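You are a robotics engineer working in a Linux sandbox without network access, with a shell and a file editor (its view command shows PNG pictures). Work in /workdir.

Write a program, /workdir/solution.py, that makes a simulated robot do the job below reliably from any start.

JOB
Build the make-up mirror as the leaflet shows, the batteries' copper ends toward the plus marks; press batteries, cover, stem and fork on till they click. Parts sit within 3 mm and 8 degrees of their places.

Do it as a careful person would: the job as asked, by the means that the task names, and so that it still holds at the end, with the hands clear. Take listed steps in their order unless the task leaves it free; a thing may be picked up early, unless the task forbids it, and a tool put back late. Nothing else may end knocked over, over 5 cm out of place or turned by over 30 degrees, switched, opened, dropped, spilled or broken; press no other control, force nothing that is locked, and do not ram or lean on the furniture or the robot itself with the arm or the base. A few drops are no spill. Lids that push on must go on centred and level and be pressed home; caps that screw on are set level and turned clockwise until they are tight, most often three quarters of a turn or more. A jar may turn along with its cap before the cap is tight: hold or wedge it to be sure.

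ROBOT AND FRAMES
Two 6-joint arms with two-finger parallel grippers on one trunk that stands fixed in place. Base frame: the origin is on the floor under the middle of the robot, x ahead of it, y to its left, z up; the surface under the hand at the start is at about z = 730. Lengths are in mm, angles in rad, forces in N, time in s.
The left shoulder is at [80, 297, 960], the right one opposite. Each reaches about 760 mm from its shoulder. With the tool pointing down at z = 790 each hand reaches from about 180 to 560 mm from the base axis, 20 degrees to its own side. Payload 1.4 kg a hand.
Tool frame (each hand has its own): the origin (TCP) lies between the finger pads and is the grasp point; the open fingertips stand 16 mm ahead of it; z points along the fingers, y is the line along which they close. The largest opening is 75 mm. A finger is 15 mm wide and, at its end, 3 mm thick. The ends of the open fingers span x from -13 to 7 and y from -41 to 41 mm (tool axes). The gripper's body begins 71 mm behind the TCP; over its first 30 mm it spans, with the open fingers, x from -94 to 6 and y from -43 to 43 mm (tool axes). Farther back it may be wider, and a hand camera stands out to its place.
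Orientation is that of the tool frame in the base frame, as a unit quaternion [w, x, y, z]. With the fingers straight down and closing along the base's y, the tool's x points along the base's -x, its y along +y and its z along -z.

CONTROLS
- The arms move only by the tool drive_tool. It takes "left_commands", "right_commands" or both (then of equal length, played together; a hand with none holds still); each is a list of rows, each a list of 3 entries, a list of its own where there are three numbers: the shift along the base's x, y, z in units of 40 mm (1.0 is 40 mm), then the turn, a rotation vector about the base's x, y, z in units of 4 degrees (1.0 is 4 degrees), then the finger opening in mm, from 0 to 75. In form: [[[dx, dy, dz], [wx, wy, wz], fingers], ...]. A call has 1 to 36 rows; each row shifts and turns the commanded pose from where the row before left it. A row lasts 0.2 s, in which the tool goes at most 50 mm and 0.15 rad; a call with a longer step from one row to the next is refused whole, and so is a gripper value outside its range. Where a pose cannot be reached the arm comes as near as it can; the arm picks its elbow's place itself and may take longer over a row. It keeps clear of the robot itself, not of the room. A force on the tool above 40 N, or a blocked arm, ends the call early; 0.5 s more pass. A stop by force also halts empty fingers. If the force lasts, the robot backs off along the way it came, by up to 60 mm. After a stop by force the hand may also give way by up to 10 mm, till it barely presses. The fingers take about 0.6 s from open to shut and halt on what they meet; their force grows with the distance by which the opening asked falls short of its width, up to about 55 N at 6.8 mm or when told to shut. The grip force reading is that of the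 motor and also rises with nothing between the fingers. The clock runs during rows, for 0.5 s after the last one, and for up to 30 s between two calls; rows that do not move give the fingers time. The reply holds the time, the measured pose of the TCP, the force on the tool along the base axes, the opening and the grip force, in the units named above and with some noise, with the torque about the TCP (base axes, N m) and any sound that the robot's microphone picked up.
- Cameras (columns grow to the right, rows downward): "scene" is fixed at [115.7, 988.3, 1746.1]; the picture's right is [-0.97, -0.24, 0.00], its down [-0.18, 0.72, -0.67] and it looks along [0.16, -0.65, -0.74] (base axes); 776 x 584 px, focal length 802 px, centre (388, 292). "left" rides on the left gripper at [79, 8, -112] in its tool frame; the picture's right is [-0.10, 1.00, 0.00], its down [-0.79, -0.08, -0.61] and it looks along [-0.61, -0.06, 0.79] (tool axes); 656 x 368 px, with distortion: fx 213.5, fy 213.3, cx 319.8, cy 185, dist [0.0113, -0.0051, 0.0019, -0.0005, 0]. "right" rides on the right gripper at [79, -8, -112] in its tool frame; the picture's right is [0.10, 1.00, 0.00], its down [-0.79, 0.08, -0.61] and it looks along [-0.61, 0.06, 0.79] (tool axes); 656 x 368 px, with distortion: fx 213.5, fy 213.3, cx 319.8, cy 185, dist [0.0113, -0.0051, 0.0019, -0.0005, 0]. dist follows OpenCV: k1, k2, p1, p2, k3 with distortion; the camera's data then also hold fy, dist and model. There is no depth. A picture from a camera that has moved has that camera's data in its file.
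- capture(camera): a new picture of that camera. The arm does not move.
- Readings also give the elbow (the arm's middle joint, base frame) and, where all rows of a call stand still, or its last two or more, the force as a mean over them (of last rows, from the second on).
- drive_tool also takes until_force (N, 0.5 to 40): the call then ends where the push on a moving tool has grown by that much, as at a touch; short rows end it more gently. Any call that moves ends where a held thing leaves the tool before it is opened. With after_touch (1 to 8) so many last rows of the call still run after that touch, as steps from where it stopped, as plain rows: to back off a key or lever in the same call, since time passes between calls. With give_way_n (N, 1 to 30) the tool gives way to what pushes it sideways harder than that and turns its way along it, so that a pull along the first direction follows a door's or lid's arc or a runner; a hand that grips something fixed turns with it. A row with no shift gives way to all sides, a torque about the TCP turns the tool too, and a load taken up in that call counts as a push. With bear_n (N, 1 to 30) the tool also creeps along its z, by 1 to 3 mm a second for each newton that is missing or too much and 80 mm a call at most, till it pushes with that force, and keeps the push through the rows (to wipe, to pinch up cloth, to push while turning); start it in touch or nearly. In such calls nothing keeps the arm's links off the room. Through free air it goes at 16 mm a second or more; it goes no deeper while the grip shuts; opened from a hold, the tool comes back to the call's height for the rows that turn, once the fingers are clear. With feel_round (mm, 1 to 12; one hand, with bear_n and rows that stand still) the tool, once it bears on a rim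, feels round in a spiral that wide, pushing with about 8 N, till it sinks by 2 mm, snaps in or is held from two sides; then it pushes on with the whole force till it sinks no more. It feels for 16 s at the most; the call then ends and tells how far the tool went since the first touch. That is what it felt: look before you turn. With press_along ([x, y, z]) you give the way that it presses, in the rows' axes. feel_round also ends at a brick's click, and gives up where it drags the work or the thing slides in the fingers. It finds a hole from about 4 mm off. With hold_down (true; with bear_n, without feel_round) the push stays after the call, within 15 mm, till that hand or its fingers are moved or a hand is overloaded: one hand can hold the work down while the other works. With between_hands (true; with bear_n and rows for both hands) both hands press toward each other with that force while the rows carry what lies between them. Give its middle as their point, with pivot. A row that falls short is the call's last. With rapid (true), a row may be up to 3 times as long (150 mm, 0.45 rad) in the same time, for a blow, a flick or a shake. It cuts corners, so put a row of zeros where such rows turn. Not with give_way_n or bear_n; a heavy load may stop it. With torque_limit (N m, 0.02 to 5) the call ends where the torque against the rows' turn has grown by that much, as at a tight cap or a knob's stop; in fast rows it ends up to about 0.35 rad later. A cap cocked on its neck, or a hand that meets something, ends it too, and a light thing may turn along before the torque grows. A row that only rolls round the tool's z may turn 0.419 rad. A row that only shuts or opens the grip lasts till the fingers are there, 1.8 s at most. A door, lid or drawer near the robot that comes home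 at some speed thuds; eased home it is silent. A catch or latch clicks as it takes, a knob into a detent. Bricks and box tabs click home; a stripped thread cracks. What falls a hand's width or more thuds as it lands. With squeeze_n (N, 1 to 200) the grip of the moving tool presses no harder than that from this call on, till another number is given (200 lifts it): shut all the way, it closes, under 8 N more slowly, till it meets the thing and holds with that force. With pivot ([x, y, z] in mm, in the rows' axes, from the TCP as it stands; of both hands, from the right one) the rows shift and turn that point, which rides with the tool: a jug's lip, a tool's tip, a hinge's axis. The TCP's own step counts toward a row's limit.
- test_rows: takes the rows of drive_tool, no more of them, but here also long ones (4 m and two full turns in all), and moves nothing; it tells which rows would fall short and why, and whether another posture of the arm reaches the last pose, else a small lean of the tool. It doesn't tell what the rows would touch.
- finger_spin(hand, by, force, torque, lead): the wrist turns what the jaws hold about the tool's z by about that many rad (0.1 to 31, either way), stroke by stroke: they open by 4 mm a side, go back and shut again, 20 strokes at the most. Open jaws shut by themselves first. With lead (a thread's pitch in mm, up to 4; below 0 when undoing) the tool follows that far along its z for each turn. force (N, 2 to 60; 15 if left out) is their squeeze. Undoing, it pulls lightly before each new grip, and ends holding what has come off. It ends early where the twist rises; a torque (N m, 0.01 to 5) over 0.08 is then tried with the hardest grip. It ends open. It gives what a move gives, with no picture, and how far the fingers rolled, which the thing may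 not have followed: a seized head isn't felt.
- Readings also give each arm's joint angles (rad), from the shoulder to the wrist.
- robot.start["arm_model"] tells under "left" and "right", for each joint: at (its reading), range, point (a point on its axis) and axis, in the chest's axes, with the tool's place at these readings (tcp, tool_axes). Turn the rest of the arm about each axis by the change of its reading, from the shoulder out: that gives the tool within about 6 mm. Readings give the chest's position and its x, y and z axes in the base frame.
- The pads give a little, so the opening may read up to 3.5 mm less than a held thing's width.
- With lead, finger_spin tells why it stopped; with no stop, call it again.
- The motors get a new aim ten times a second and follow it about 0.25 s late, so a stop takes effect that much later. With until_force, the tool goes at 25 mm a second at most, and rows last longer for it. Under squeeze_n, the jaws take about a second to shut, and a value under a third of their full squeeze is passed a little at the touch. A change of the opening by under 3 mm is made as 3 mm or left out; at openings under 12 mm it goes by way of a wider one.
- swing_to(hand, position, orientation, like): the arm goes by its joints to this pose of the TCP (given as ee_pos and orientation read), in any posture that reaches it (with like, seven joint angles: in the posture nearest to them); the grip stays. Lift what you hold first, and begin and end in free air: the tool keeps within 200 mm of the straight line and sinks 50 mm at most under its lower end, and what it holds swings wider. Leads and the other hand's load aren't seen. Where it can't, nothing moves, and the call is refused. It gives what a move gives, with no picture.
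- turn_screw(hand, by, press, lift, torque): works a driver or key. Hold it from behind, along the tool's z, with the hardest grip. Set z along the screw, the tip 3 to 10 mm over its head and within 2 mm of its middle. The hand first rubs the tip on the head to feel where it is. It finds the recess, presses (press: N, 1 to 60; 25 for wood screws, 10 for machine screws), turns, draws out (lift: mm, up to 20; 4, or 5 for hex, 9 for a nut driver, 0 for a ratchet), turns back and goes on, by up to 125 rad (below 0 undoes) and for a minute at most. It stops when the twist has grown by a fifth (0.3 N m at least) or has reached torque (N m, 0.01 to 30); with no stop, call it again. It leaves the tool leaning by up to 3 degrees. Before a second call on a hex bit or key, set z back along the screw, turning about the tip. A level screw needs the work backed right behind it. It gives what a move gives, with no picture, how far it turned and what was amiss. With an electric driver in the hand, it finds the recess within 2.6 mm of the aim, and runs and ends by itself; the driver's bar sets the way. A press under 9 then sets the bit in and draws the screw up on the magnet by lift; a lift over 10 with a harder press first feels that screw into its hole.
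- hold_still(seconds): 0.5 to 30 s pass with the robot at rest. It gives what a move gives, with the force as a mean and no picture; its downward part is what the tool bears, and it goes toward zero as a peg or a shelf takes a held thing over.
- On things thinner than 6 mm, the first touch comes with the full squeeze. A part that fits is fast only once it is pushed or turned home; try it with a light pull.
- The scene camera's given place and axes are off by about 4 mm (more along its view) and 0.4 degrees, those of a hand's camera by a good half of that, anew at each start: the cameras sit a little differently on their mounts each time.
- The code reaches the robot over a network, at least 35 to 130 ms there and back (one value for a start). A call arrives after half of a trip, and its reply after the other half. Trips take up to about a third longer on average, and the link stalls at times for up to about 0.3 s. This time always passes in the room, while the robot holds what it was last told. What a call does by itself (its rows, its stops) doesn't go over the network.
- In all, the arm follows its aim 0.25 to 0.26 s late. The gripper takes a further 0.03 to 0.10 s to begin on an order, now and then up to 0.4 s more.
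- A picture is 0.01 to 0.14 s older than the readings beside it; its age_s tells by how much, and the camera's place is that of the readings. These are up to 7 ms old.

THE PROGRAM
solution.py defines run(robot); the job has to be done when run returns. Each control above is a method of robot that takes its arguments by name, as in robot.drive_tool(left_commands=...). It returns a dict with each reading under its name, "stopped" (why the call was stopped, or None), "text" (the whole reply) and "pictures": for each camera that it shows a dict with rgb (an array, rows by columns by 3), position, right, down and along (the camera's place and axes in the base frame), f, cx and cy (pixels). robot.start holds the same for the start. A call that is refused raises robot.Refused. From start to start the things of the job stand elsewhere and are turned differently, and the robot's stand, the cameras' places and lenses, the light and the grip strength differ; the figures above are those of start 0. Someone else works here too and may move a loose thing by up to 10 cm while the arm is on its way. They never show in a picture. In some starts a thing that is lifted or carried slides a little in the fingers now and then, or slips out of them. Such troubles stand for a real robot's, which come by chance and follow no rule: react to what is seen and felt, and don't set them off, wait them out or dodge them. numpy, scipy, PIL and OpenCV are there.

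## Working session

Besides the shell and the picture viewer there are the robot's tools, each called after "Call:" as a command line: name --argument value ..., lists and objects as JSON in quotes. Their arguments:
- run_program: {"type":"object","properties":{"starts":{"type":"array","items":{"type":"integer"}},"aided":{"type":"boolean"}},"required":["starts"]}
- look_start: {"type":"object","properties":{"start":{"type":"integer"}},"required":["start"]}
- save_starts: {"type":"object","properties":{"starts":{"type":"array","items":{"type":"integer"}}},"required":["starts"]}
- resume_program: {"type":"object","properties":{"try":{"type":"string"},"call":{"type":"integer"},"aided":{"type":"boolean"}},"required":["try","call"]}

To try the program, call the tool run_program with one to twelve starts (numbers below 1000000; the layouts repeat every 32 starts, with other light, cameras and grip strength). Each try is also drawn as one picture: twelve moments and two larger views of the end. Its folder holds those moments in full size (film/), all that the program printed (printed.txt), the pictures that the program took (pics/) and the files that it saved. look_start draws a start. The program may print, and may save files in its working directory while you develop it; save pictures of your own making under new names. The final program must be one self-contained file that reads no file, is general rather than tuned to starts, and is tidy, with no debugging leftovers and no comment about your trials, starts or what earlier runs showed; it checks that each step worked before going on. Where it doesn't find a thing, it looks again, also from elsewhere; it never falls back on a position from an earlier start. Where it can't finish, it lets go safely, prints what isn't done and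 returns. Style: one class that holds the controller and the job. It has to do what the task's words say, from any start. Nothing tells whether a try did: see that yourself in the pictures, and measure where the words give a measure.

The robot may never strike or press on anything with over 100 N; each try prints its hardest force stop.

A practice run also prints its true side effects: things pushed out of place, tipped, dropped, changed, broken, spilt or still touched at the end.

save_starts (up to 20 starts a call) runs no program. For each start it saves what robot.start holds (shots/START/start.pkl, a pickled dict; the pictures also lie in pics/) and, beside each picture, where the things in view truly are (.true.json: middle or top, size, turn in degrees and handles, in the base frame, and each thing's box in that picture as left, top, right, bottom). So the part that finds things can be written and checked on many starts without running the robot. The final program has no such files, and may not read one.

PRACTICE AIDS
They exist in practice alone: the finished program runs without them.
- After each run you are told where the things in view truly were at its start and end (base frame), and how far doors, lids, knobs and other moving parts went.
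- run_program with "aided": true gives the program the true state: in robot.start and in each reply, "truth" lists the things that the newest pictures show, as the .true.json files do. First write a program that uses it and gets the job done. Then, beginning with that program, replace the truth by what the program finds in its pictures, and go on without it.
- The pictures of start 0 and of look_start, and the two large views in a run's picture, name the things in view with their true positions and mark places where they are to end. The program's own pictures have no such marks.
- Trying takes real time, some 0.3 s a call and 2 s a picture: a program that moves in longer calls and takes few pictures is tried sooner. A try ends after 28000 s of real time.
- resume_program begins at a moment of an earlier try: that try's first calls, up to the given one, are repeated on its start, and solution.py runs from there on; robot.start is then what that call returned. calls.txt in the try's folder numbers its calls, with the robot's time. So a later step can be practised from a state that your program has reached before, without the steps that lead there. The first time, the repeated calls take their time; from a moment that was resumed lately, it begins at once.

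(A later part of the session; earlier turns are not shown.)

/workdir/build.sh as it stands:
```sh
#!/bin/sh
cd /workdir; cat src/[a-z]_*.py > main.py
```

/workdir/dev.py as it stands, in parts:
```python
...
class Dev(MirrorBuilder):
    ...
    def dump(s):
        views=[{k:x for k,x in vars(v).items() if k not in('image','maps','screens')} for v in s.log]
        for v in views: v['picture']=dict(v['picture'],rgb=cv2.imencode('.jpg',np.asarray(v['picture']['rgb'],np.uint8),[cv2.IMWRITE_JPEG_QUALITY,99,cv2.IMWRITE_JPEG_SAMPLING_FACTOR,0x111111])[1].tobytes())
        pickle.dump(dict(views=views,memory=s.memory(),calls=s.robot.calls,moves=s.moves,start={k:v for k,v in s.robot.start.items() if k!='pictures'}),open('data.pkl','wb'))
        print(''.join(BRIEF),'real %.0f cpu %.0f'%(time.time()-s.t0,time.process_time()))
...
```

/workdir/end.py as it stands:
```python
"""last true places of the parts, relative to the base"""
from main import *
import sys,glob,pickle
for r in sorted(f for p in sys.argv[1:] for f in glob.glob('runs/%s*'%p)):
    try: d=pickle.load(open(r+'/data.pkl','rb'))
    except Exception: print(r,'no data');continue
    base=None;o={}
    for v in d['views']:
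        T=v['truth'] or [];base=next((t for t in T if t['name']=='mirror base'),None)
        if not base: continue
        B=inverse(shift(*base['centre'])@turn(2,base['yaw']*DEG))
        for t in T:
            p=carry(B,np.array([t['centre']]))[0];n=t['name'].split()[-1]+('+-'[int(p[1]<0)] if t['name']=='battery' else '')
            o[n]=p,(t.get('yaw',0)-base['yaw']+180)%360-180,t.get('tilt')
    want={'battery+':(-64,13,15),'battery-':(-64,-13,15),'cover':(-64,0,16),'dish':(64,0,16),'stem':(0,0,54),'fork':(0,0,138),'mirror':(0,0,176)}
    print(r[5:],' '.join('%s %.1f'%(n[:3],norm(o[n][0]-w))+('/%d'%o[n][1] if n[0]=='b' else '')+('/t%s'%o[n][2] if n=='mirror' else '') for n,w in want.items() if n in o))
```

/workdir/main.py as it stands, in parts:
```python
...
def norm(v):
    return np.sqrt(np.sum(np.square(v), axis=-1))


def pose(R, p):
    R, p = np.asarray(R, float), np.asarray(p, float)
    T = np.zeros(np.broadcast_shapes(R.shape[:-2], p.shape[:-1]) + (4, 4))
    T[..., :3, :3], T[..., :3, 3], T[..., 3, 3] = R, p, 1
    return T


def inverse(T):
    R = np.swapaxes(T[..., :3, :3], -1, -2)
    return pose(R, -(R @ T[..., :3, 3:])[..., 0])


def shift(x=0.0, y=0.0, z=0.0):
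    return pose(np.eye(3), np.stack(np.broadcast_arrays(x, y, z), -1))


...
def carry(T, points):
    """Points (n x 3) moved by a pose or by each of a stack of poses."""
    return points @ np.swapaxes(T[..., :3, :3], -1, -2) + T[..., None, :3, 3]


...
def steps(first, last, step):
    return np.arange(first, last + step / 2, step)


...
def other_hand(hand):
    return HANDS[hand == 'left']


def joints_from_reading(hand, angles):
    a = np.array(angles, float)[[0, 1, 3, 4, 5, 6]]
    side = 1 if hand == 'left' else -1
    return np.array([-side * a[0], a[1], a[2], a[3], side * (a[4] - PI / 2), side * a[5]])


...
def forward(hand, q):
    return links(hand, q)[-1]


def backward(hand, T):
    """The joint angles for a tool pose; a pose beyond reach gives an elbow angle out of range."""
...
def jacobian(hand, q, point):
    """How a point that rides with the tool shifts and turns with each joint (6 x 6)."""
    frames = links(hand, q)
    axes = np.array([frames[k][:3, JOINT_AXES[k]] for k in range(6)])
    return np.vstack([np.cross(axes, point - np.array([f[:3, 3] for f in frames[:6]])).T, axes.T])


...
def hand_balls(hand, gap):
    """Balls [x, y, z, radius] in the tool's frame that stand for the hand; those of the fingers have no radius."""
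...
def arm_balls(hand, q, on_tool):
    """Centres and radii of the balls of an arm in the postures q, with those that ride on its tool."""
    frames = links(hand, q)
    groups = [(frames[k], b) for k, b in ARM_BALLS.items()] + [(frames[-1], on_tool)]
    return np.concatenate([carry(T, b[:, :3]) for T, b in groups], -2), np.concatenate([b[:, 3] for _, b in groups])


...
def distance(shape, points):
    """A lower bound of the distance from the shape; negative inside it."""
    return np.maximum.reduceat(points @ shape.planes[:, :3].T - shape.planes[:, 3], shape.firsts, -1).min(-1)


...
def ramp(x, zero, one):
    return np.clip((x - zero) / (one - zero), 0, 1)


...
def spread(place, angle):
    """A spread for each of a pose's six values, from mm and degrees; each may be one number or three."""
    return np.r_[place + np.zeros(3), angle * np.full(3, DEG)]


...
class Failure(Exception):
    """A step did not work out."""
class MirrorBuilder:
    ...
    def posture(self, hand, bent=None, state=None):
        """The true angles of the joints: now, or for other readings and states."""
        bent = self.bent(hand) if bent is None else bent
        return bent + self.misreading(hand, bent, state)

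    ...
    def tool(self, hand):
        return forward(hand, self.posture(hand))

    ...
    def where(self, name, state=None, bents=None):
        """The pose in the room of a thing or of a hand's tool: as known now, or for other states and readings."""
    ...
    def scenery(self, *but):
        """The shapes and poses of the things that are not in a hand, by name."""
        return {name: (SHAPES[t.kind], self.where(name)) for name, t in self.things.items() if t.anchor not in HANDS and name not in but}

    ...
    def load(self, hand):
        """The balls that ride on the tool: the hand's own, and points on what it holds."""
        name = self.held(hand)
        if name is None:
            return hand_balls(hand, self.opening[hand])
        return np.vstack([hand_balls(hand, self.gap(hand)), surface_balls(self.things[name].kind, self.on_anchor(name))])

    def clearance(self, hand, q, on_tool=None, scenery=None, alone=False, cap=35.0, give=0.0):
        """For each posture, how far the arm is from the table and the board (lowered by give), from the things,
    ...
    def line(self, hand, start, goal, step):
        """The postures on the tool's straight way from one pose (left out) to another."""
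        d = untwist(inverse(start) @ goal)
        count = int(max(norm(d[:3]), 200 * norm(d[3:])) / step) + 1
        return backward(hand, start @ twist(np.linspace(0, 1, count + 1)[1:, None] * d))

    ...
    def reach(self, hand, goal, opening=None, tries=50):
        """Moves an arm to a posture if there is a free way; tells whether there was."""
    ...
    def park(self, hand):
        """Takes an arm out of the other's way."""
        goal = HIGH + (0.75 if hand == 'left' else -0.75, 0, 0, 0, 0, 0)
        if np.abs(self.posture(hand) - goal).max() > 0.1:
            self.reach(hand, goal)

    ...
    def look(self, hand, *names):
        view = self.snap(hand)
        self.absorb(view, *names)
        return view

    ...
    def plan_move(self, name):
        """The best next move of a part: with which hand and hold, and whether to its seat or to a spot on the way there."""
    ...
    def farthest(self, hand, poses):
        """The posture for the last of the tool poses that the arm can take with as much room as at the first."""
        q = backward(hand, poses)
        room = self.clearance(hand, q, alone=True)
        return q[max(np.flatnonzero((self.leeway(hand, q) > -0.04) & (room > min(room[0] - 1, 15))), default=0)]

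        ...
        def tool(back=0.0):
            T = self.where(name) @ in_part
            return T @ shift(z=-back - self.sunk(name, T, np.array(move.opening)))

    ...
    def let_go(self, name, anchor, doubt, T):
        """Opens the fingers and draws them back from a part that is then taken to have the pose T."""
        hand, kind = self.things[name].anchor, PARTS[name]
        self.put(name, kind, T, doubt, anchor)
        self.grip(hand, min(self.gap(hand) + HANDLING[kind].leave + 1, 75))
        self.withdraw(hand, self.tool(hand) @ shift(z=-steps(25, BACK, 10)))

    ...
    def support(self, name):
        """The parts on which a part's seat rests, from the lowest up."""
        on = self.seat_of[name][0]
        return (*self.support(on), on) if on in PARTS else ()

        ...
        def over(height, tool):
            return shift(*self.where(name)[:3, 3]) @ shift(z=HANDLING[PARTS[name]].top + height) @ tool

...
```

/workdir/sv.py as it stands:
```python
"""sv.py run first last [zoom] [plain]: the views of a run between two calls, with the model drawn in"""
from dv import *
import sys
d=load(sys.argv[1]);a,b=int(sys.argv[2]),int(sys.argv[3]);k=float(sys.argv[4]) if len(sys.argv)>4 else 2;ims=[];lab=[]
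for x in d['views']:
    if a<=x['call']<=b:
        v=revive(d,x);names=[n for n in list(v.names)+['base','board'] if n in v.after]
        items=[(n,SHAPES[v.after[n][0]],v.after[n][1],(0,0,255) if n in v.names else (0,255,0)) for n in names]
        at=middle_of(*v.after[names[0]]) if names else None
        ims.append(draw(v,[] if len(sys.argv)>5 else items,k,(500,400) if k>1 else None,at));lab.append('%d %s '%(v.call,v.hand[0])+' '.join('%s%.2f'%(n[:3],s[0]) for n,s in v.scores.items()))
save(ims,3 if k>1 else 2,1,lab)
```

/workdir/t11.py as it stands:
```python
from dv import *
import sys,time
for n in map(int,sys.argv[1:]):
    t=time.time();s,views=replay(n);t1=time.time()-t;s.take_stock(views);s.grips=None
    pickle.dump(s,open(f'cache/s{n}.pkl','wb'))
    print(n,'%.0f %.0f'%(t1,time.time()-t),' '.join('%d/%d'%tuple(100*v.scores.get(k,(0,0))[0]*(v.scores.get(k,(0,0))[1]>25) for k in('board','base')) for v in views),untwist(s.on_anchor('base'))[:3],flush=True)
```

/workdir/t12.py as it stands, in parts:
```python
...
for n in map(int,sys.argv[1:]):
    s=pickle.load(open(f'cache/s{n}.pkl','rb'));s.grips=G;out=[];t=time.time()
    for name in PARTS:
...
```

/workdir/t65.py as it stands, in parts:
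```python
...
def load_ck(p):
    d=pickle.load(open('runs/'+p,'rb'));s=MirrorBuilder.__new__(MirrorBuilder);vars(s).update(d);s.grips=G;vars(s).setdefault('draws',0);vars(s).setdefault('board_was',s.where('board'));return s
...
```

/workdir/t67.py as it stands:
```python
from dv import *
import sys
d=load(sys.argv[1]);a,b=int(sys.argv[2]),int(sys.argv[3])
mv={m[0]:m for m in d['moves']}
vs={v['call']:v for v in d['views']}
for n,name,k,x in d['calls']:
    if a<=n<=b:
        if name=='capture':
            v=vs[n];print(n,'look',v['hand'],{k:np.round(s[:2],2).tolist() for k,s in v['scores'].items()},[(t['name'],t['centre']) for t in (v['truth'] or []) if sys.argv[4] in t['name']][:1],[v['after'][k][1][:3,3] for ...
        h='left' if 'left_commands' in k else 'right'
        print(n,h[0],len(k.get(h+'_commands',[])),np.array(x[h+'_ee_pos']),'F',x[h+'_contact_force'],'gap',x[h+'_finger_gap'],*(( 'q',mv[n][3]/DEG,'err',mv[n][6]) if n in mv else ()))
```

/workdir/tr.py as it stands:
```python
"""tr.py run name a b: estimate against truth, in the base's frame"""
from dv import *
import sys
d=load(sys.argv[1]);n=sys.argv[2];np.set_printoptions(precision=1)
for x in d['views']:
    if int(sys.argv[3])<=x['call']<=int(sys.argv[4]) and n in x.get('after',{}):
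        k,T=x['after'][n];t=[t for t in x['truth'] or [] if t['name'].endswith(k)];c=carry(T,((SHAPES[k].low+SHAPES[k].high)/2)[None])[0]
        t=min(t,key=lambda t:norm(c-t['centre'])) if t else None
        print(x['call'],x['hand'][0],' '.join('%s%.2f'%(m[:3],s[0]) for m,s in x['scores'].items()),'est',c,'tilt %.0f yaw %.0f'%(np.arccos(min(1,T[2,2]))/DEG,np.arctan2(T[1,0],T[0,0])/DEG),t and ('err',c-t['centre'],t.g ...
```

Call:
run_program --starts '[151,152,153,154,155,156,157,158]' --aided true

```text
start 151: the program ran to its end; ended at 521 s after 257 calls; force stops 0; side effects: none; picture: runs/056_start151/film.png
truly, at the start (base frame, mm): earring dish middle [387.0, -309.0, 752.0], turned -135.0 degrees; round mirror middle [469.0, -270.0, 799.0], turned -89.0 degrees; battery middle [370.0, 105.0, 747.0], turned -67.0 degrees; battery middle [532.0, 234.0, 744.0], turned -162.0 degrees; battery cover middle [264.0, 20.0, 752.0], turned 6.0 degrees; mirror stem middle [382.0, -233.0, 754.0], turned 98.0 degrees; mirror fork middle [408.0, 261.0, 749.0], turned 74.0 degrees; mirror base middle [399.0, -47.0, 758.0], turned -89.0 degrees; blue work board middle [379.0, -47.0, 766.0], turned -89.0 degrees; make-up mirror leaflet middle [745.0, 23.0, 863.0], turned -85.0 degrees
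truly, at the end (base frame, mm): earring dish middle [401.0, -111.0, 774.0], turned 58.0 degrees; round mirror middle [399.0, -47.0, 934.0], turned -90.0 degrees; battery cover middle [398.0, 18.0, 774.0], turned -89.0 degrees; mirror stem middle [399.0, -46.0, 812.0], turned -179.0 degrees; mirror fork middle [399.0, -46.0, 896.0], turned 91.0 degrees
+Pfirs ~+Pseco +Pcove +dish +Pstem +Pfork +mirr dish  real 1212 cpu 49

start 152: the program ran to its end; ended at 636 s after 327 calls; force stops 0; side effects: none; picture: runs/056_start152/film.png
truly, at the start (base frame, mm): earring dish middle [422.0, -402.0, 752.0], turned 10.0 degrees; round mirror middle [579.0, -325.0, 799.0], turned -92.0 degrees; battery middle [462.0, 44.0, 747.0], turned 39.0 degrees; battery middle [526.0, 102.0, 747.0], turned -132.0 degrees; battery cover middle [441.0, 216.0, 752.0], turned 32.0 degrees; mirror stem middle [331.0, -160.0, 749.0], turned -168.0 degrees; mirror fork middle [674.0, 132.0, 744.0], turned -65.0 degrees; blue work board middle [501.0, -97.0, 766.0], turned -92.0 degrees; mirror base middle [521.0, -98.0, 758.0], turned -92.0 degrees
truly, at the end (base frame, mm): earring dish middle [494.0, -170.0, 774.0], turned 50.0 degrees; round mirror middle [501.0, -106.0, 934.0], turned -96.0 degrees; battery cover middle [506.0, -42.0, 774.0], turned -95.0 degrees; mirror stem middle [501.0, -106.0, 812.0], turned 174.0 degrees; mirror fork middle [501.0, -106.0, 896.0], turned -96.0 degrees
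+Pfirs [68 left arm was held up]+Pseco +Pcove +dish ---+Pstem ~+Pfork D+mirr dish  real 1514 cpu 52

start 153: the program ran to its end; ended at 616 s after 312 calls; force stops 0; side effects: none; picture: runs/056_start153/film.png
truly, at the start (base frame, mm): earring dish middle [319.0, -212.0, 748.0], turned 141.0 degrees; round mirror middle [564.0, -169.0, 799.0], turned -87.0 degrees; battery middle [343.0, 323.0, 747.0], turned -39.0 degrees; battery middle [644.0, 281.0, 737.0], turned -140.0 degrees; battery cover middle [302.0, 121.0, 750.0], turned -160.0 degrees; mirror stem middle [645.0, -119.0, 749.0], turned -1.0 degrees; mirror fork middle [612.0, 191.0, 749.0], turned -178.0 degrees; mirror base middle [487.0, 52.0, 758.0], turned -87.0 degrees; blue work board middle [467.0, 51.0, 766.0], turned -87.0 degrees
truly, at the end (base frame, mm): earring dish middle [491.0, -13.0, 774.0], turned -103.0 degrees; round mirror middle [487.0, 53.0, 934.0], turned -88.0 degrees; battery cover middle [484.0, 116.0, 774.0], turned 93.0 degrees; mirror stem middle [487.0, 52.0, 812.0], turned -88.0 degrees; mirror fork middle [487.0, 52.0, 896.0], turned 93.0 degrees
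~+Pfirs +Pseco +Pcove +dish ~--+pPstem +Pfork +mirr dish  real 1499 cpu 51

start 154: the program ran to its end; ended at 721 s after 374 calls; force stops 0; side effects: none; picture: runs/056_start154/film.png
truly, at the start (base frame, mm): earring dish middle [676.0, -139.0, 752.0], turned -86.0 degrees; round mirror middle [617.0, -115.0, 799.0], turned -88.0 degrees; battery middle [373.0, 380.0, 747.0], turned -30.0 degrees; battery middle [675.0, 315.0, 744.0], turned 164.0 degrees; battery cover middle [399.0, 118.0, 752.0], turned -88.0 degrees; mirror stem middle [390.0, -104.0, 750.0], turned 117.0 degrees; mirror fork middle [584.0, 359.0, 751.0], turned 96.0 degrees; blue work board middle [524.0, 107.0, 766.0], turned -88.0 degrees; mirror base middle [544.0, 107.0, 758.0], turned -88.0 degrees
truly, at the end (base frame, mm): earring dish middle [511.0, 33.0, 774.0], turned -52.0 degrees; round mirror middle [514.0, 97.0, 934.0], turned -94.0 degrees; battery cover middle [517.0, 161.0, 774.0], turned 87.0 degrees; mirror stem middle [513.0, 97.0, 812.0], turned 85.0 degrees; mirror fork middle [513.0, 97.0, 896.0], turned 86.0 degrees
+Pfirs ~+Pseco +Pcove ~+dish ---+Pstem ~+Pfork D++mirr dish  real 1665 cpu 58

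start 155: the program ran to its end; ended at 595 s after 281 calls; force stops 0; side effects: none; picture: runs/056_start155/film.png
truly, at the start (base frame, mm): earring dish middle [194.0, -254.0, 749.0], turned 62.0 degrees; round mirror middle [441.0, -227.0, 799.0], turned -92.0 degrees; battery middle [235.0, 94.0, 747.0], turned 136.0 degrees; battery middle [249.0, 41.0, 747.0], turned 19.0 degrees; battery cover middle [214.0, 193.0, 749.0], turned -96.0 degrees; mirror stem middle [393.0, -211.0, 754.0], turned 171.0 degrees; mirror fork middle [544.0, 267.0, 747.0], turned 87.0 degrees; mirror base middle [386.0, 0.0, 758.0], turned -92.0 degrees; blue work board middle [366.0, 1.0, 766.0], turned -92.0 degrees
truly, at the end (base frame, mm): earring dish middle [384.0, -64.0, 774.0], turned -155.0 degrees; round mirror middle [386.0, 0.0, 934.0], turned -93.0 degrees; battery cover middle [389.0, 64.0, 774.0], turned -92.0 degrees; mirror stem middle [386.0, 0.0, 812.0], turned -93.0 degrees; mirror fork middle [386.0, 0.0, 896.0], turned 88.0 degrees
+Pfirs +Pseco ~+Pcove +dish +Pstem ~+Pfork +mirr dish  real 1368 cpu 47

start 156: the program ran to its end; ended at 591 s after 286 calls; force stops 0; side effects: none; picture: runs/056_start156/film.png
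truly, at the start (base frame, mm): earring dish middle [332.0, -274.0, 752.0], turned -122.0 degrees; round mirror middle [527.0, -179.0, 799.0], turned -90.0 degrees; battery middle [578.0, 119.0, 747.0], turned 84.0 degrees; battery middle [359.0, 252.0, 747.0], turned -117.0 degrees; battery cover middle [273.0, 72.0, 748.0], turned 180.0 degrees; mirror stem middle [404.0, -149.0, 754.0], turned -138.0 degrees; mirror fork middle [503.0, 363.0, 749.0], turned -124.0 degrees; mirror base middle [460.0, 45.0, 758.0], turned -90.0 degrees; blue work board middle [440.0, 45.0, 766.0], turned -90.0 degrees
truly, at the end (base frame, mm): earring dish middle [462.0, -18.0, 774.0], turned 11.0 degrees; round mirror middle [461.0, 46.0, 934.0], turned -89.0 degrees; battery cover middle [460.0, 110.0, 774.0], turned -90.0 degrees; mirror stem middle [461.0, 46.0, 812.0], turned -87.0 degrees; mirror fork middle [461.0, 46.0, 896.0], turned 91.0 degrees
+Pfirs +Pseco +Pcove +dish +Pstem ~[204 fork slipped out of the fingers]+Pfork +mirr dish  real 1410 cpu 50

start 157: the program ran to its end; ended at 526 s after 263 calls; force stops 0; side effects: none; picture: runs/056_start157/film.png
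truly, at the start (base frame, mm): earring dish middle [338.0, -347.0, 752.0], turned -102.0 degrees; round mirror middle [488.0, -230.0, 799.0], turned -83.0 degrees; battery middle [577.0, -23.0, 737.0], turned -133.0 degrees; battery middle [347.0, 125.0, 747.0], turned -80.0 degrees; battery cover middle [293.0, 286.0, 752.0], turned -65.0 degrees; mirror stem middle [376.0, -188.0, 754.0], turned 125.0 degrees; mirror fork middle [459.0, 177.0, 751.0], turned 124.0 degrees; mirror base middle [397.0, -14.0, 758.0], turned -83.0 degrees; blue work board middle [377.0, -16.0, 766.0], turned -83.0 degrees
truly, at the end (base frame, mm): earring dish middle [404.0, -78.0, 774.0], turned -149.0 degrees; round mirror middle [397.0, -14.0, 934.0], turned -83.0 degrees; battery cover middle [390.0, 50.0, 774.0], turned -83.0 degrees; mirror stem middle [397.0, -14.0, 812.0], turned -172.0 degrees; mirror fork middle [397.0, -14.0, 896.0], turned 97.0 degrees
~+Pfirs +Pseco +Pcove +dish +Pstem +Pfork +mirr dish  real 1199 cpu 46

start 158: the program ran to its end; ended at 573 s after 282 calls; force stops 1, the hardest at 40 N; side effects: none; picture: runs/056_start158/film.png
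truly, at the start (base frame, mm): earring dish middle [302.0, -249.0, 752.0], turned -97.0 degrees; round mirror middle [469.0, -178.0, 799.0], turned -91.0 degrees; battery middle [251.0, 71.0, 747.0], turned 135.0 degrees; battery middle [525.0, 348.0, 747.0], turned -78.0 degrees; battery cover middle [563.0, 65.0, 748.0], turned 27.0 degrees; mirror stem middle [360.0, -182.0, 754.0], turned 4.0 degrees; mirror fork middle [264.0, 180.0, 750.0], turned -42.0 degrees; mirror base middle [409.0, 48.0, 758.0], turned -91.0 degrees; blue work board middle [389.0, 49.0, 766.0], turned -91.0 degrees
truly, at the end (base frame, mm): earring dish middle [408.0, -16.0, 774.0], turned 7.0 degrees; round mirror middle [408.0, 48.0, 934.0], turned -91.0 degrees; battery cover middle [410.0, 112.0, 774.0], turned -91.0 degrees; mirror stem middle [409.0, 48.0, 812.0], turned 179.0 degrees; mirror fork middle [409.0, 48.0, 896.0], turned 89.0 degrees
[41 first battery is not where it was]+Pfirs +Pseco -+Pcove +dish [159 right arm was held up][169 stem slipped out of the fingers]+Pstem +Pfork +mirr dish  real 1371 cpu 50
```

```bash
cd /workdir && export OMP_NUM_THREADS=1 OPENBLAS_NUM_THREADS=1; python end.py 056
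```

```text
056_start151 bat 0.2/0 bat 0.8/0 cov 0.1 dis 1.3 ste 0.0 for 0.0 mir 1.0/t0
056_start152 bat 0.8/-1 bat 0.6/0 cov 0.6 dis 1.4 ste 0.0 for 0.0 mir 0.0/t0
056_start153 bat 0.7/0 bat 0.4/0 cov 0.4 dis 1.3 ste 0.0 for 0.0 mir 1.0/t0
056_start154 bat 1.0/0 bat 0.8/0 cov 0.7 dis 1.4 ste 0.0 for 0.0 mir 1.0/t0
056_start155 bat 0.9/0 bat 1.0/0 cov 0.8 dis 0.2 ste 0.0 for 0.0 mir 0.0/t0
056_start156 bat 1.0/0 bat 1.0/0 cov 1.0 dis 1.0 ste 0.0 for 0.0 mir 0.0/t0
056_start157 bat 0.9/0 bat 0.7/0 cov 0.9 dis 0.9 ste 0.0 for 0.0 mir 0.0/t0
056_start158 bat 0.3/0 bat 0.2/0 cov 0.1 dis 0.1 ste 0.0 for 0.0 mir 1.0/t0
```

```bash
cd /workdir && export OMP_NUM_THREADS=1 OPENBLAS_NUM_THREADS=1; grep -B3 -A3 "held up" runs/056_start152/log.txt | cut -c1-260; python t67.py 056_start152 64 71 'xx' | cut -c1-200; echo; grep -B3 -A5 "held up" runs/056_start158/log.txt | cut -c1-260; python t67.py 056_start158 151 170 'mirror stem' | cut -c1-200; echo; tail -12 runs/056_start154/log.txt | cut -c1-200
```

```text
  64 first battery DONE  t=135
  64 plan second l w14 tilt 24 25 cost 2.3 seat
   67 TEXT ['left hand out of reach, approached as far as the arm can: row 1 (row 1: the arm would meet the other arm; short by 11.0 mm and 0.017 rad)']
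  68 TROUBLE the left arm was held up
  68 plan second l w14 tilt 10 30 cost 3.0 seat
  89 peck True t0(0.6 -0.9 18.3) (-1.4 1.3 7.2) j(-1.5 0.8 6.6) (-0.6 1.0 6.4) j(-1.1 0.6 5.9)
  93 press True 3 16N[-0.8  0.5 -4.3]
64 look right {'board': [0.7, 114.69], 'base': [0.52, 400.26], 'first battery': [0.49, 44.71]} [] []
65 l 24 [438.3  36.3 814.2] F [-2.8, 2.9, 0.9] gap 32.0 q [-39.31  47.44  74.31  53.19  23.41  77.05] err [-0.5   3.79 -0.26]
66 look left {'board': [0.79, 110.74], 'base': [0.5, 509.17], 'second battery': [0.61, 52.79]} [] []
67 l 10 [441.7  36.9 814.1] F [-0.7, 1.3, 0.7] gap 32.0
68 r 0 [528.8 -76.1 817.7] F [3.4, 1.4, -0.6] gap 20.8
69 l 18 [453.3  63.3 817.2] F [-3.4, 0.8, -0.3] gap 32.0 q [-25.71  45.96  77.8   48.11  -4.47  63.86] err [-2.74  1.01 -3.43]
70 look left {'board': [0.77, 80.0], 'base': [0.54, 632.11], 'second battery': [0.49, 55.53]} [] []
71 l 9 [455.3  55.3 775. ] F [-0.5, 1.0, 0.4] gap 32.0 q [-25.91  51.25  78.47  42.41  -4.65  64.66] err [-3.26  2.24 -5.29]

  151 dish DONE [ 0.3  0.9  0.8  0.3 -0.   0.1] t=284
  151 plan stem r w18 tilt 46 50 cost 3.6 seat
   157 TEXT ['stopped in row 7 (right hand): the force on the tool passed its limit at 40 N (the readings are from after the stop); the commanded pose is now the me']
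  159 TROUBLE the right arm was held up
  160 plan stem r w18 tilt 42 50 cost 2.8 seat
   167 TEXT ['stopped in row 5 (right hand): the held thing left the tool; the commanded pose is now the measured one']
  169 TROUBLE the stem slipped out of the fingers
  176 spot stem True [ 379.4 -177.1  754.8]
  176 plan stem r w18 tilt 45 50 cost 3.7 seat
151 look right {'board': [0.69, 103.81], 'base': [0.47, 235.17], 'dish': [0.57, 132.37]} [('mirror stem', [360.0, -182.0, 754.0])] [array([ 467.14, -178.62,  799.  ]), array([ 348.35, -134.52,  755.97
152 r 30 [ 392.2 -229.7  803.5] F [-2.3, -0.8, 0.7] gap 31.9 q [  0.47  50.33  81.46  80.01  36.23 103.85] err [-1.63 -0.43 -1.52]
153 look right {'board': [0.62, 138.76], 'base': [0.48, 37.06], 'stem': [0.35, 149.75]} [('mirror stem', [360.0, -182.0, 754.0])] [array([ 467.06, -178.7 ,  799.  ]), array([ 348.08, -134.34,  755.91]
154 r 9 [ 380.8 -207.6  779.9] F [-3.9, -0.6, 2.2] gap 31.9 q [ 4.11 58.87 74.84 84.45 36.75 99.76] err [-0.2  -2.63  2.96]
155 look right {'board': [0.62, 93.83], 'stem': [0.36, 153.56]} [('mirror stem', [360.0, -182.0, 754.0])] [array([ 467.05, -178.72,  799.  ]), array([ 348.11, -134.52,  756.07])]
156 r 2 [ 381.1 -208.1  779.5] F [-2.0, -1.0, 3.9] gap 31.9 q [ 4.2  58.88 74.86 84.38 36.82 99.79] err [-0.29 -0.93  3.02]
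157 r 7 [ 376.  -202.6  779.2] F [-0.3, -0.9, 0.3] gap 31.9
158 r 0 [ 375.9 -203.   779.6] F [-0.7, -1.8, 1.3] gap 31.9
159 r 0 [ 375.8 -203.4  779.9] F [0.2, 0.0, -0.7] gap 31.9
160 r 4 [ 382.8 -212.2  787.7] F [-2.9, 0.1, 0.5] gap 31.9 q [ 3.84 56.46 76.66 83.23 36.74 98.9 ] err [-0.87  1.28 -1.46]
161 r 11 [ 368.5 -246.2  807.8] F [2.3, -0.7, -0.9] gap 42.0 q [ -5.12  23.13 122.82  41.25  41.75 113.19] err [ 1.05  1.87 -0.54]
162 look right {'board': [0.57, 113.05], 'base': [0.54, 75.23], 'stem': [0.38, 142.49]} [('mirror stem', [361.0, -182.0, 754.0])] [array([ 467.02, -178.75,  799.  ]), array([ 348.34, -134.13,  756.02]
163 r 9 [ 367.2 -216.8  777.3] F [-0.2, -0.6, 0.6] gap 42.0 q [ -0.25  26.92 126.47  29.43  42.33 106.4 ] err [ 1.5   0.09 -0.7 ]
164 look right {'board': [0.61, 103.18], 'base': [0.43, 67.87], 'stem': [0.39, 152.11]} [('mirror stem', [361.0, -182.0, 754.0])] [array([ 466.99, -178.78,  799.  ]), array([ 348.39, -133.99,  755.99]
165 r 6 [ 366.3 -200.2  761.3] F [0.2, 0.2, -0.1] gap 42.0 q [  2.94  28.94 128.81  21.47  42.33 101.8 ] err [1.21 0.3  0.69]
166 r 3 [ 366.3 -200.1  761.1] F [-0.2, -2.0, 4.4] gap 16.8
167 r 5 [ 368.3 -200.3  791.3] F [0.2, -0.2, -2.2] gap 0.0
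168 r 0 [ 368.  -200.6  790.7] F [0.4, 0.2, 0.4] gap 0.0
169 r 0 [ 368.  -200.9  790.7] F [-0.8, 0.8, 1.0] gap 0.0
170 r 8 [ 367.8 -232.9  822.1] F [0.7, -0.4, -0.8] gap 0.0 q [ -2.95  19.85 123.69  40.95  42.3  109.69] err [-1.05  0.05 -1.87]

  279 fork DONE  t=552
  279 plan mirror r w14 tilt 72 71 cost 8.3 seat
  311 drawn 5 [  6.9 -31.7   0.    0.    0.   -5.2]
  311 plan mirror r w14 tilt 59 59 cost 3.9 seat
  330 upset mirror [-2.5 -0.4 -1.9 -0.   0.5 -0.1] 0.41
  334 peck True t1(0.1 -0.4 28.3) (1.3 0.9 13.0) (0.2 0.5 -0.9)
  338 upset mirror [ 7.8 -1.3  1.6 -1.  -1.7  1.6] 0.35
  338 plan mirror r w14 tilt 58 60 cost 4.0 seat
  355 upset mirror [-6.9  1.  -4.2  0.7 -0.3 -1.4] 0.41
  360 peck True t2(-0.7 -0.6 26.8) (0.3 1.4 10.5) (0.9 1.4 -0.0)
  369 mirror DONE [ 0.6  0.9 -0.1 -0.  -0.1 -0.2] t=702
  373 dish DONE [ 0.3  1.2  0.4  0.1 -0.1  0. ] t=714
```

```bash
cd /workdir && export OMP_NUM_THREADS=1 OPENBLAS_NUM_THREADS=1; cat > t89.py <<'EOF'
from t65 import *
d=load('056_start158');s=load_ck('056_start158/ck_151.pkl');T=s.commanded['right']
print('zero',s.state[ZERO['right']]/DEG,'foot',s.state[FOOT['right']])
for n,name,k,x in d['calls']:
    if 151<n<=160 and name=='drive_tool':
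        for r in k['right_commands']:
            T=pose(Rotation.from_rotvec(np.array(r[1])*4*DEG).as_matrix()@T[:3,:3],T[:3,3]+np.array(r[0])*40)
            if n==157: print('   ',T[:3,3],backward('right',T)/DEG)
        print(n,'cmd',backward('right',T)/DEG,'read',joints_from_reading('right',x['right_joint angles'])/DEG,x['time_s'])
        if n==157: print(x['text'])
EOF
python t89.py
```

```text
zero [-0.06  0.14  0.2   1.04 -0.04 -0.92] foot [ 3.68 -0.85 -0.27 -0.   -0.02 -0.  ]
152 cmd [  1.22  51.43  81.    79.84  37.57 105.6 ] read [  0.92  50.02  82.51  78.61  36.71 104.79] 293.5
154 cmd [ 5.29 60.23 75.02 83.32 38.19 99.57] read [  4.58  58.5   75.92  83.02  37.29 100.61] 296.4
156 cmd [  4.61  60.55  75.62  81.62  38.62 100.46] read [  4.53  58.5   75.92  82.91  37.4  100.61] 297.6
    [ 383.45 -199.34  782.33] [ 5.47 57.04 77.23 80.87 38.44 99.4 ]
    [ 381.28 -196.7   779.33] [ 5.86 56.91 78.23 79.72 38.67 98.99]
    [ 379.12 -194.06  776.33] [ 6.25 56.78 79.21 78.57 38.9  98.59]
    [ 376.95 -191.42  773.34] [ 6.65 56.68 80.16 77.42 39.12 98.17]
    [ 374.79 -188.77  770.35] [ 7.05 56.58 81.09 76.27 39.35 97.75]
    [ 372.62 -186.13  767.36] [ 7.46 56.5  81.99 75.13 39.58 97.32]
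    [ 372.62 -186.13  767.36] [ 7.46 56.5  81.99 75.13 39.58 97.32]
157 cmd [ 7.46 56.5  81.99 75.13 39.58 97.32] read [ 5.21 55.58 80.9  78.32 38.2  98.61] 299.8
time_s: 299.8
left_ee_pos: [255.5, 464.4, 1039.7]
left_orientation: [0.147, -0.361, 0.919, 0.06]
left_contact_force: [0.7, -0.3, -0.6]
left_moment: [-0.05, -0.02, 0.01]
left_finger_gap: 69.8
left_finger_force: 0.0
left_joint angles: [-0.693, -0.164, 0.0, 1.73, 1.257, 1.593, 0.051]
left_elbow: [41.9, 284.9, 1220.1]
right_ee_pos: [376.0, -202.6, 779.2]
right_orientation: [-0.033, 0.649, -0.634, -0.419]
right_contact_force: [-0.3, -0.9, 0.3]
right_moment: [0.03, -0.09, 0.01]
right_finger_gap: 31.9
right_finger_force: 0.0
right_joint angles: [0.091, 0.97, 0.0, 1.412, 1.367, 0.904, -1.721]
right_elbow: [297.1, -279.0, 1109.1]
right joints allow a turn about the tool's z of: [3.84, -0.175]
chest position: [0.1, 0.0, 960.0]
chest axes: [[1.0, 0.0, 0.0], [0.0, 1.0, 0.0], [0.0, 0.0, 1.0]]
stops so far: 1, the hardest at 40 N
stopped in row 7 (right hand): the force on the tool passed its limit at 40 N (the readings are from after the stop); the commanded pose is now the measured one
160 cmd [ 5.78 58.56 77.82 79.77 37.95 99.36] read [ 3.78 56.09 77.69 81.88 37.17 99.81] 302.7
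```

```bash
cd /workdir && export OMP_NUM_THREADS=1 OPENBLAS_NUM_THREADS=1; cat > t90.py <<'EOF'
from t65 import *
d=load('056_start158');s=load_ck('056_start158/ck_159.pkl');h='right'
mv=s.failed_holds[-1]
for q in (s.posture(h),*s.line(h,mv.tool@shift(z=-24),mv.tool,8)):
    c,r=arm_balls(h,q,hand_balls(h,32));o=[]
    for n,(sh,T) in s.scenery().items():
        dd=distance(sh,carry(inverse(T),c))-r;k=dd.argmin()
        if dd[k]<25: o.append((n,round(dd[k],1),carry(inverse(forward(h,q)),c[k:k+1])[0].round().tolist()))
    print(forward(h,q)[:3,3],o)
print(np.linalg.svd(jacobian(h,s.posture(h),s.tool(h)[:3,3])/np.r_[1000,1000,1000,1,1,1][:,None])[1]);print(s.tool(h))
EOF
python t90.py; python sv.py 056_start158 153 155
```

```text
Traceback (most recent call last):
  File "/workdir/t90.py", line 2, in <module>
    d=load('056_start158');s=load_ck('056_start158/ck_159.pkl');h='right'
                             ~~~~~~~^^^^^^^^^^^^^^^^^^^^^^^^^^^
  File "/workdir/t65.py", line 5, in load_ck
    d=pickle.load(open('runs/'+p,'rb'));s=MirrorBuilder.__new__(MirrorBuilder);vars(s).update(d);s.grips=G;vars(s).setdefault('draws',0);vars(s).setdefault('board_was',s.where('board'));return s
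                  ~~~~^^^^^^^^^^^^^^^^
FileNotFoundError: [Errno 2] No such file or directory: 'runs/056_start158/ck_159.pkl'
```

View /workdir/v/a.png

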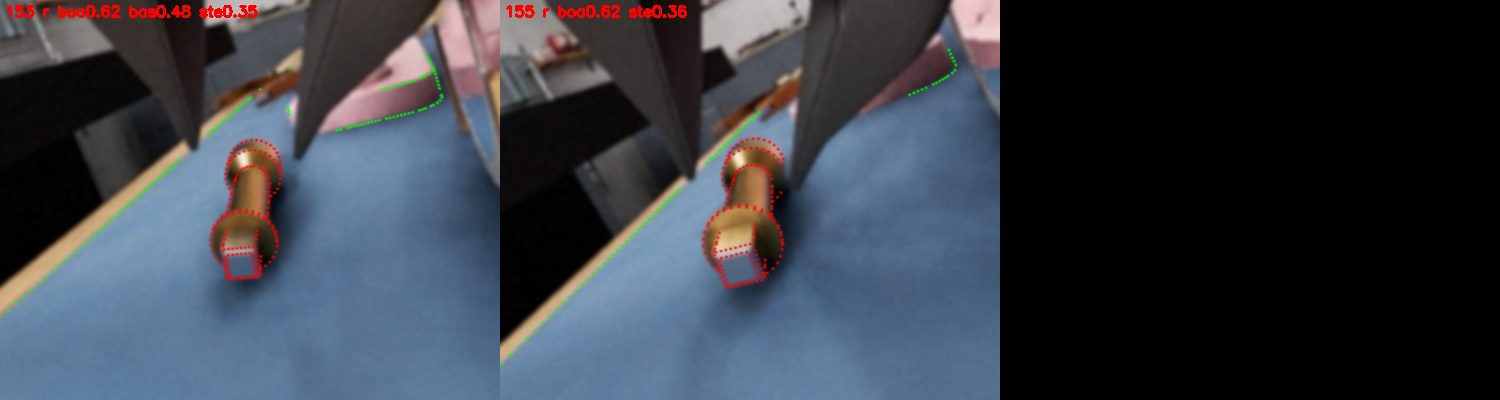

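```bash
cd /workdir && export OMP_NUM_THREADS=1 OPENBLAS_NUM_THREADS=1; sed -i 's/ck_159/ck_160/' t90.py; python t90.py
```

```text
[ 382.04 -213.61  790.3 ] [('rack', np.float64(9.3), [-2.0, -35.0, -74.0]), ('mirror', np.float64(-6.9), [-44.0, -35.0, -74.0]), ('stem', np.float64(10.4), [7.0, -21.0, 0.0])]
[ 372.79 -205.42  775.4 ] [('board', np.float64(12.9), [7.0, -19.0, 16.0]), ('rack', np.float64(10.4), [-2.0, -35.0, -74.0]), ('mirror', np.float64(6.5), [-86.0, -35.0, -74.0]), ('stem', np.float64(7.8), [7.0, -16.0, 8.0])]
[ 370.21 -201.89  771.29] [('board', np.float64(8.8), [7.0, -18.0, 16.0]), ('rack', np.float64(12.0), [-16.0, -35.0, -74.0]), ('mirror', np.float64(9.2), [-86.0, -35.0, -74.0]), ('stem', np.float64(7.1), [7.0, -16.0, 16.0])]
[ 367.64 -198.36  767.18] [('board', np.float64(4.7), [7.0, -19.0, 16.0]), ('rack', np.float64(14.7), [-16.0, -35.0, -74.0]), ('mirror', np.float64(5.1), [-2.0, -35.0, -74.0]), ('stem', np.float64(7.0), [2.0, 16.0, 16.0])]
[ 365.06 -194.83  763.06] [('board', np.float64(0.6), [7.0, -18.0, 16.0]), ('rack', np.float64(17.4), [-16.0, -35.0, -74.0]), ('mirror', np.float64(5.4), [-2.0, -35.0, -74.0]), ('stem', np.float64(7.0), [-3.0, 16.0, 16.0])]
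[1.9  1.34 0.92 0.33 0.25 0.1 ]
[[  -0.17   -0.84   -0.51  382.04]
 [  -0.81   -0.18    0.57 -213.61]
 [  -0.57    0.51   -0.65  790.3 ]
 [   0.      0.      0.      1.  ]]
```

```bash
cd /workdir && export OMP_NUM_THREADS=1 OPENBLAS_NUM_THREADS=1; cat t12.py; cat > t91.py <<'EOF'
"""costs of all plans in all layouts -> file"""
from t65 import *
out={}
for n in range(32):
    s=pickle.load(open(f'cache/s{n}.pkl','rb'));s.grips=G;s.draws=0;s.board_was=s.where('board');s.put('leaflet','leaflet',s.where('leaflet'))
    for name in PARTS:
        cs=[]
        for k in range(4):
            m=s.plan_move(name);cs.append(round(float(m.cost),1))
            if np.isinf(m.cost): m=Record(seated=True)
            s.put(name,PARTS[name],s.where(s.seat_of[name][0])@s.seat_of[name][1] if m.seated or k==3 else m.goal,spread(1,1),'base')
            if m.seated: break
        out[n,name]=cs
pickle.dump(out,open(sys.argv[1],'wb'))
if len(sys.argv)>2:
    old=pickle.load(open(sys.argv[2],'rb'))
    print([(k,old[k],v) for k,v in out.items() if abs(v[0]-old[k][0])>1.2 or len(v)>2])
    print(sum(map(len,old.values())),sum(map(len,out.values())))
EOF
time python t91.py cache/p0.pkl
```

```text
from dv import *
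import sys,time
G={k:grips(k) for k in ALIKE}
for n in map(int,sys.argv[1:]):
    s=pickle.load(open(f'cache/s{n}.pkl','rb'));s.grips=G;out=[];t=time.time()
    for name in PARTS:
        o=name[:4]+':'
        for k in range(3):
            m=s.plan_move(name) if name in s.things else Record(cost=np.inf)
            if np.isinf(m.cost): o+='FAIL';m=Record(goal=s.seats(name)[len(s.seats(name))//2],seated=True)
            else:
                tl=lambda T:np.arccos(min(1,-T[2,2]))/DEG
                o+='%s%d/%d(%.1f)'%(m.hand[0].upper(),tl(m.tool),tl(m.goal@m.hold['pose']),m.cost)
            s.put(name,PARTS[name],s.where(s.seat_of[name][0])@s.seat_of[name][1] if m.seated else m.goal,spread(1,1),'base')
            if m.seated: break
        out.append(o)
    print(n,'x%d'%s.where('base')[0,3],' '.join(out),'%.0fs'%(time.time()-t),s.lost or '',flush=True)Traceback (most recent call last):
  File "/workdir/t91.py", line 9, in <module>
    m=s.plan_move(name);cs.append(round(float(m.cost),1))
  File "/workdir/main.py", line 1615, in plan_move
    kind, holder = PARTS[name], self.things[name].anchor
                                ~~~~~~~~~~~^^^^^^
KeyError: 'dish'

real	1m11.627s
user	1m9.877s
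sys	0m1.708s
```

```bash
cd /workdir && export OMP_NUM_THREADS=1 OPENBLAS_NUM_THREADS=1; ./ed <<'EOF'
@@ f_plan
<<<<
        """A cost for tool poses by how near they bring the empty hand to the things around."""
====
        """A cost for tool poses by how near they bring the empty hand to the things around. Its body strays more than its fingers."""
>>>>
<<<<
            room = np.full(len(T), 9.0)
            for stop in (T, T @ shift(z=-BACK / 3), T @ shift(z=-BACK), shift(z=lift) @ T):
====
            on_tool[:, 3] += 4 * ramp(on_tool[:, 2], -30, -70)
            room = np.full(len(T), 9.0)
            for stop in (*T @ shift(z=-steps(0, BACK, 15))[:, None], shift(z=lift) @ T):
>>>>
EOF
time python t91.py cache/p1.pkl cache/p0.pkl
```

```text
Traceback (most recent call last):
  File "/workdir/t91.py", line 9, in <module>
    m=s.plan_move(name);cs.append(round(float(m.cost),1))
  File "/workdir/main.py", line 1616, in plan_move
    kind, holder = PARTS[name], self.things[name].anchor
                                ~~~~~~~~~~~^^^^^^
KeyError: 'dish'

real	1m24.001s
user	1m22.098s
sys	0m1.884s
```

```bash
cd /workdir && export OMP_NUM_THREADS=1 OPENBLAS_NUM_THREADS=1; sed -i 's/        cs=\[\]/        cs=[]\n        if name not in s.things: continue/' t91.py; sed -i 's/on_tool\[:, 3\] += 4 \*/on_tool[:, 3] += 0 */' main.py; python t91.py cache/p0.pkl; ./build.sh; python t91.py cache/p1.pkl cache/p0.pkl
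```

```text
[((1, 'cover'), [0.6], [2.2]), ((6, 'second battery'), [9.2, 1.5], [10.8, 1.5]), ((24, 'fork'), [7.7], [5.7, 1.3]), ((25, 'stem'), [8.3, 2.5], [9.9, 2.9]), ((26, 'dish'), [9.3, 0.5], [inf]), ((31, 'first battery'), [1.8], [4.0, 0.9])]
268 269
```

```bash
cd /workdir && export OMP_NUM_THREADS=1 OPENBLAS_NUM_THREADS=1; ./ed <<'EOF'
@@ f_plan
[[[[ def crowding ... def sunk
    def crowding(self, hand, tools, openings, lift, scenery):
        """A cost for tool poses by how near they bring the empty hand to the things around. Its body strays more than its fingers."""
        room, body_room = np.full(len(tools), 9.0), np.full(len(tools), 12.0)
        for opening in np.unique(openings):
            balls = hand_balls(hand, opening)
            for stop in (*tools @ shift(z=-steps(0, BACK, 15))[:, None], shift(z=lift) @ tools):
                i = (openings == opening) & (room > 1)
                q = backward(hand, stop[i])
                room[i] = np.minimum(room[i], self.clearance(hand, q, balls, scenery, True, 9.0, 4.0))
                body_room[i] = np.minimum(body_room[i], self.clearance(hand, q, balls[balls[:, 3] > 0], scenery, True, 12.0, 4.0))
        return np.where(room > 1, 4 / np.maximum(room, 1) - 4 / 9 + 0.2 * (12 - body_room), np.inf)

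]]]]
EOF
time python t91.py cache/p1.pkl cache/p0.pkl; python sv.py 056_start154 336 345 1; python tr.py 056_start154 mirror 328 360
```

```text
[((1, 'cover'), [0.6], [1.8]), ((6, 'second battery'), [9.2, 1.5], [10.6, 1.5]), ((25, 'stem'), [8.3, 2.5], [9.8, 2.5]), ((26, 'dish'), [9.3, 0.5], [11.4, 0.5]), ((31, 'first battery'), [1.8], [3.6])]
268 267
328 r boa0.66 for0.42 mir0.32 est [512.2  93.9 959.3] tilt 1 yaw -94 ('err', array([ 2.2, -6.1,  1.3]), 1, -94.0) gap 13.7
330 l boa0.51 bas0.55 ste0.27 for0.57 mir0.41 est [513.4  97.  958.7] tilt 1 yaw -94 ('err', array([ 2.4, -4. , -0.3]), 1, -94.0) gap 0.0
338 r boa0.67 for0.35 mir0.35 est [513.6  86.5 935.6] tilt 2 yaw -92 ('err', array([  0.6, -11.5,   1.6]), 0, -94.0) gap 32.6
340 r boa0.69 mir0.29 est [513.5  86.1 936. ] tilt 2 yaw -92 ('err', array([  0.5, -11.9,   2. ]), 0, -94.0) gap 35.8
342 r boa0.66 mir0.36 est [513.2  86.1 935.9] tilt 2 yaw -92 ('err', array([  0.2, -11.9,   1.9]), 0, -94.0) gap 35.8
347 r boa0.69 mir0.28 est [513.2  84.9 973.2] tilt 3 yaw -92 ('err', array([  2.2, -11.1,   4.2]), 2, -93.0) gap 13.7
349 r boa0.67 mir0.29 est [512.9  85.  973.5] tilt 3 yaw -92 ('err', array([  1.9, -11. ,   4.5]), 2, -93.0) gap 13.7
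351 r boa0.69 for0.33 mir0.29 est [512.7  93.5 986.7] tilt 1 yaw -94 ('err', array([  1.7, -10.5,   4.7]), 1, -95.0) gap 13.7
353 r boa0.69 for0.31 mir0.32 est [512.7  92.8 962.1] tilt 1 yaw -94 ('err', array([  1.7, -11.2,   4.1]), 1, -95.0) gap 13.7
355 l boa0.59 bas0.54 ste0.26 for0.53 mir0.41 est [514.3  99.8 957.9] tilt 1 yaw -95 ('err', array([ 3.3, -4.2, -0.1]), 1, -95.0) gap 0.0
real	5m31.333s
user	5m25.266s
sys	0m5.971s
```

View /workdir/v/a.png

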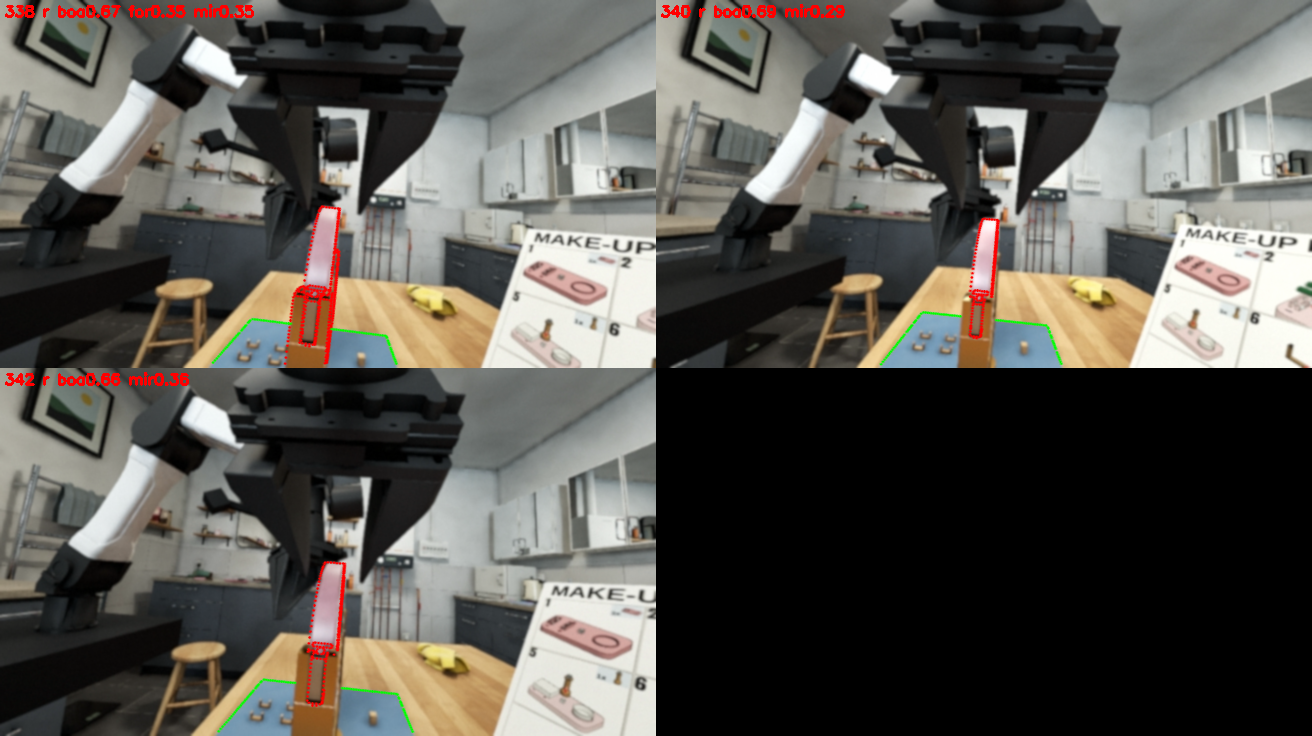

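```bash
cd /workdir && export OMP_NUM_THREADS=1 OPENBLAS_NUM_THREADS=1; ./ed <<'EOF'
@@ d_motion
<<<<
SHOVE = {'board': spread((7, 7, 0), (0, 0, 1.5)), 'base': spread((7, 7, 0), (0, 0, 10)), 'part': spread((7, 7, 2), (4, 4, 10))}
====
SHOVE = {'board': spread((7, 7, 0), (0, 0, 1.5)), 'base': spread((7, 7, 0), (0, 0, 10)), 'mirror': spread((2, 2, 4), (4, 4, 3)),
         'part': spread((7, 7, 2), (4, 4, 10))}
>>>>
@@ g_hand
<<<<
        self.let_go(name, self.seat_of[name][0], spread(1, 1.5), self.where(name))
        self.look(hand, *self.support(name), name)
====
        self.let_go(name, self.seat_of[name][0], spread(1, 1.5), self.where(name))
        if how.top and not self.heard_click:
            self.look(hand, *self.support(name), name)
>>>>
EOF
cat > t92.py <<'EOF'
from t65 import *
s=load_ck('056_start152/ck_68.pkl');h='left'
print(s.clearance(h,s.posture(h)[None],scenery={},give=500))
for f in (s.posture,s.motors):
    a,ra=arm_balls('left',f('left'),s.load('left'));b,rb=arm_balls('right',f('right'),s.load('right'))
    D=norm(a[:,None]-b)-ra[:,None]-rb;i,j=np.unravel_index(D.argmin(),D.shape);print(D.min(),a[i],ra[i],b[j],rb[j])
print(s.failed_holds[-1].tool[:3,3],s.clearance(h,backward(h,s.failed_holds[-1].tool)[None],scenery={},give=500))
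EOF
python t92.py
```

```text
[6.26]
24.851098211490168 [470.97 -37.02 994.03] 38.0 [502.46 -40.69 928.44] 10.0
16.704329884643073 [484.15 -29.05 987.62] 38.0 [510.45 -47.23 931.37] 10.0
[458.8   38.22 758.06] [-30.58]
```

```bash
cd /workdir && ./ed <<'EOF'
@@ d_motion
[[[[ def travel ... def park
    def travel(self, hand, goal, opening=None):
        """Moves an arm to a posture, with the other taken out of its way."""
        self.park(other_hand(hand))
        if not self.reach(hand, goal, opening, 60):
            raise Failure('no free way for the %s arm' % hand)

]]]]
@@ g_hand
<<<<
        if self.clearance(hand, backward(hand, over(steps(-60, 20, 20), tool)), scenery={}, give=500).min() < 20:
            self.park(other_hand(hand))
        self.travel(hand, self.farthest(hand, over(HOVER
====
        self.travel(hand, self.farthest(hand, over(HOVER
>>>>
@@ e_look
<<<<
            self.park(other_hand(hand))
            self.travel(hand, backward(hand, shift(310
====
            self.travel(hand, backward(hand, shift(310
>>>>
EOF
```

```text
(no output)
```

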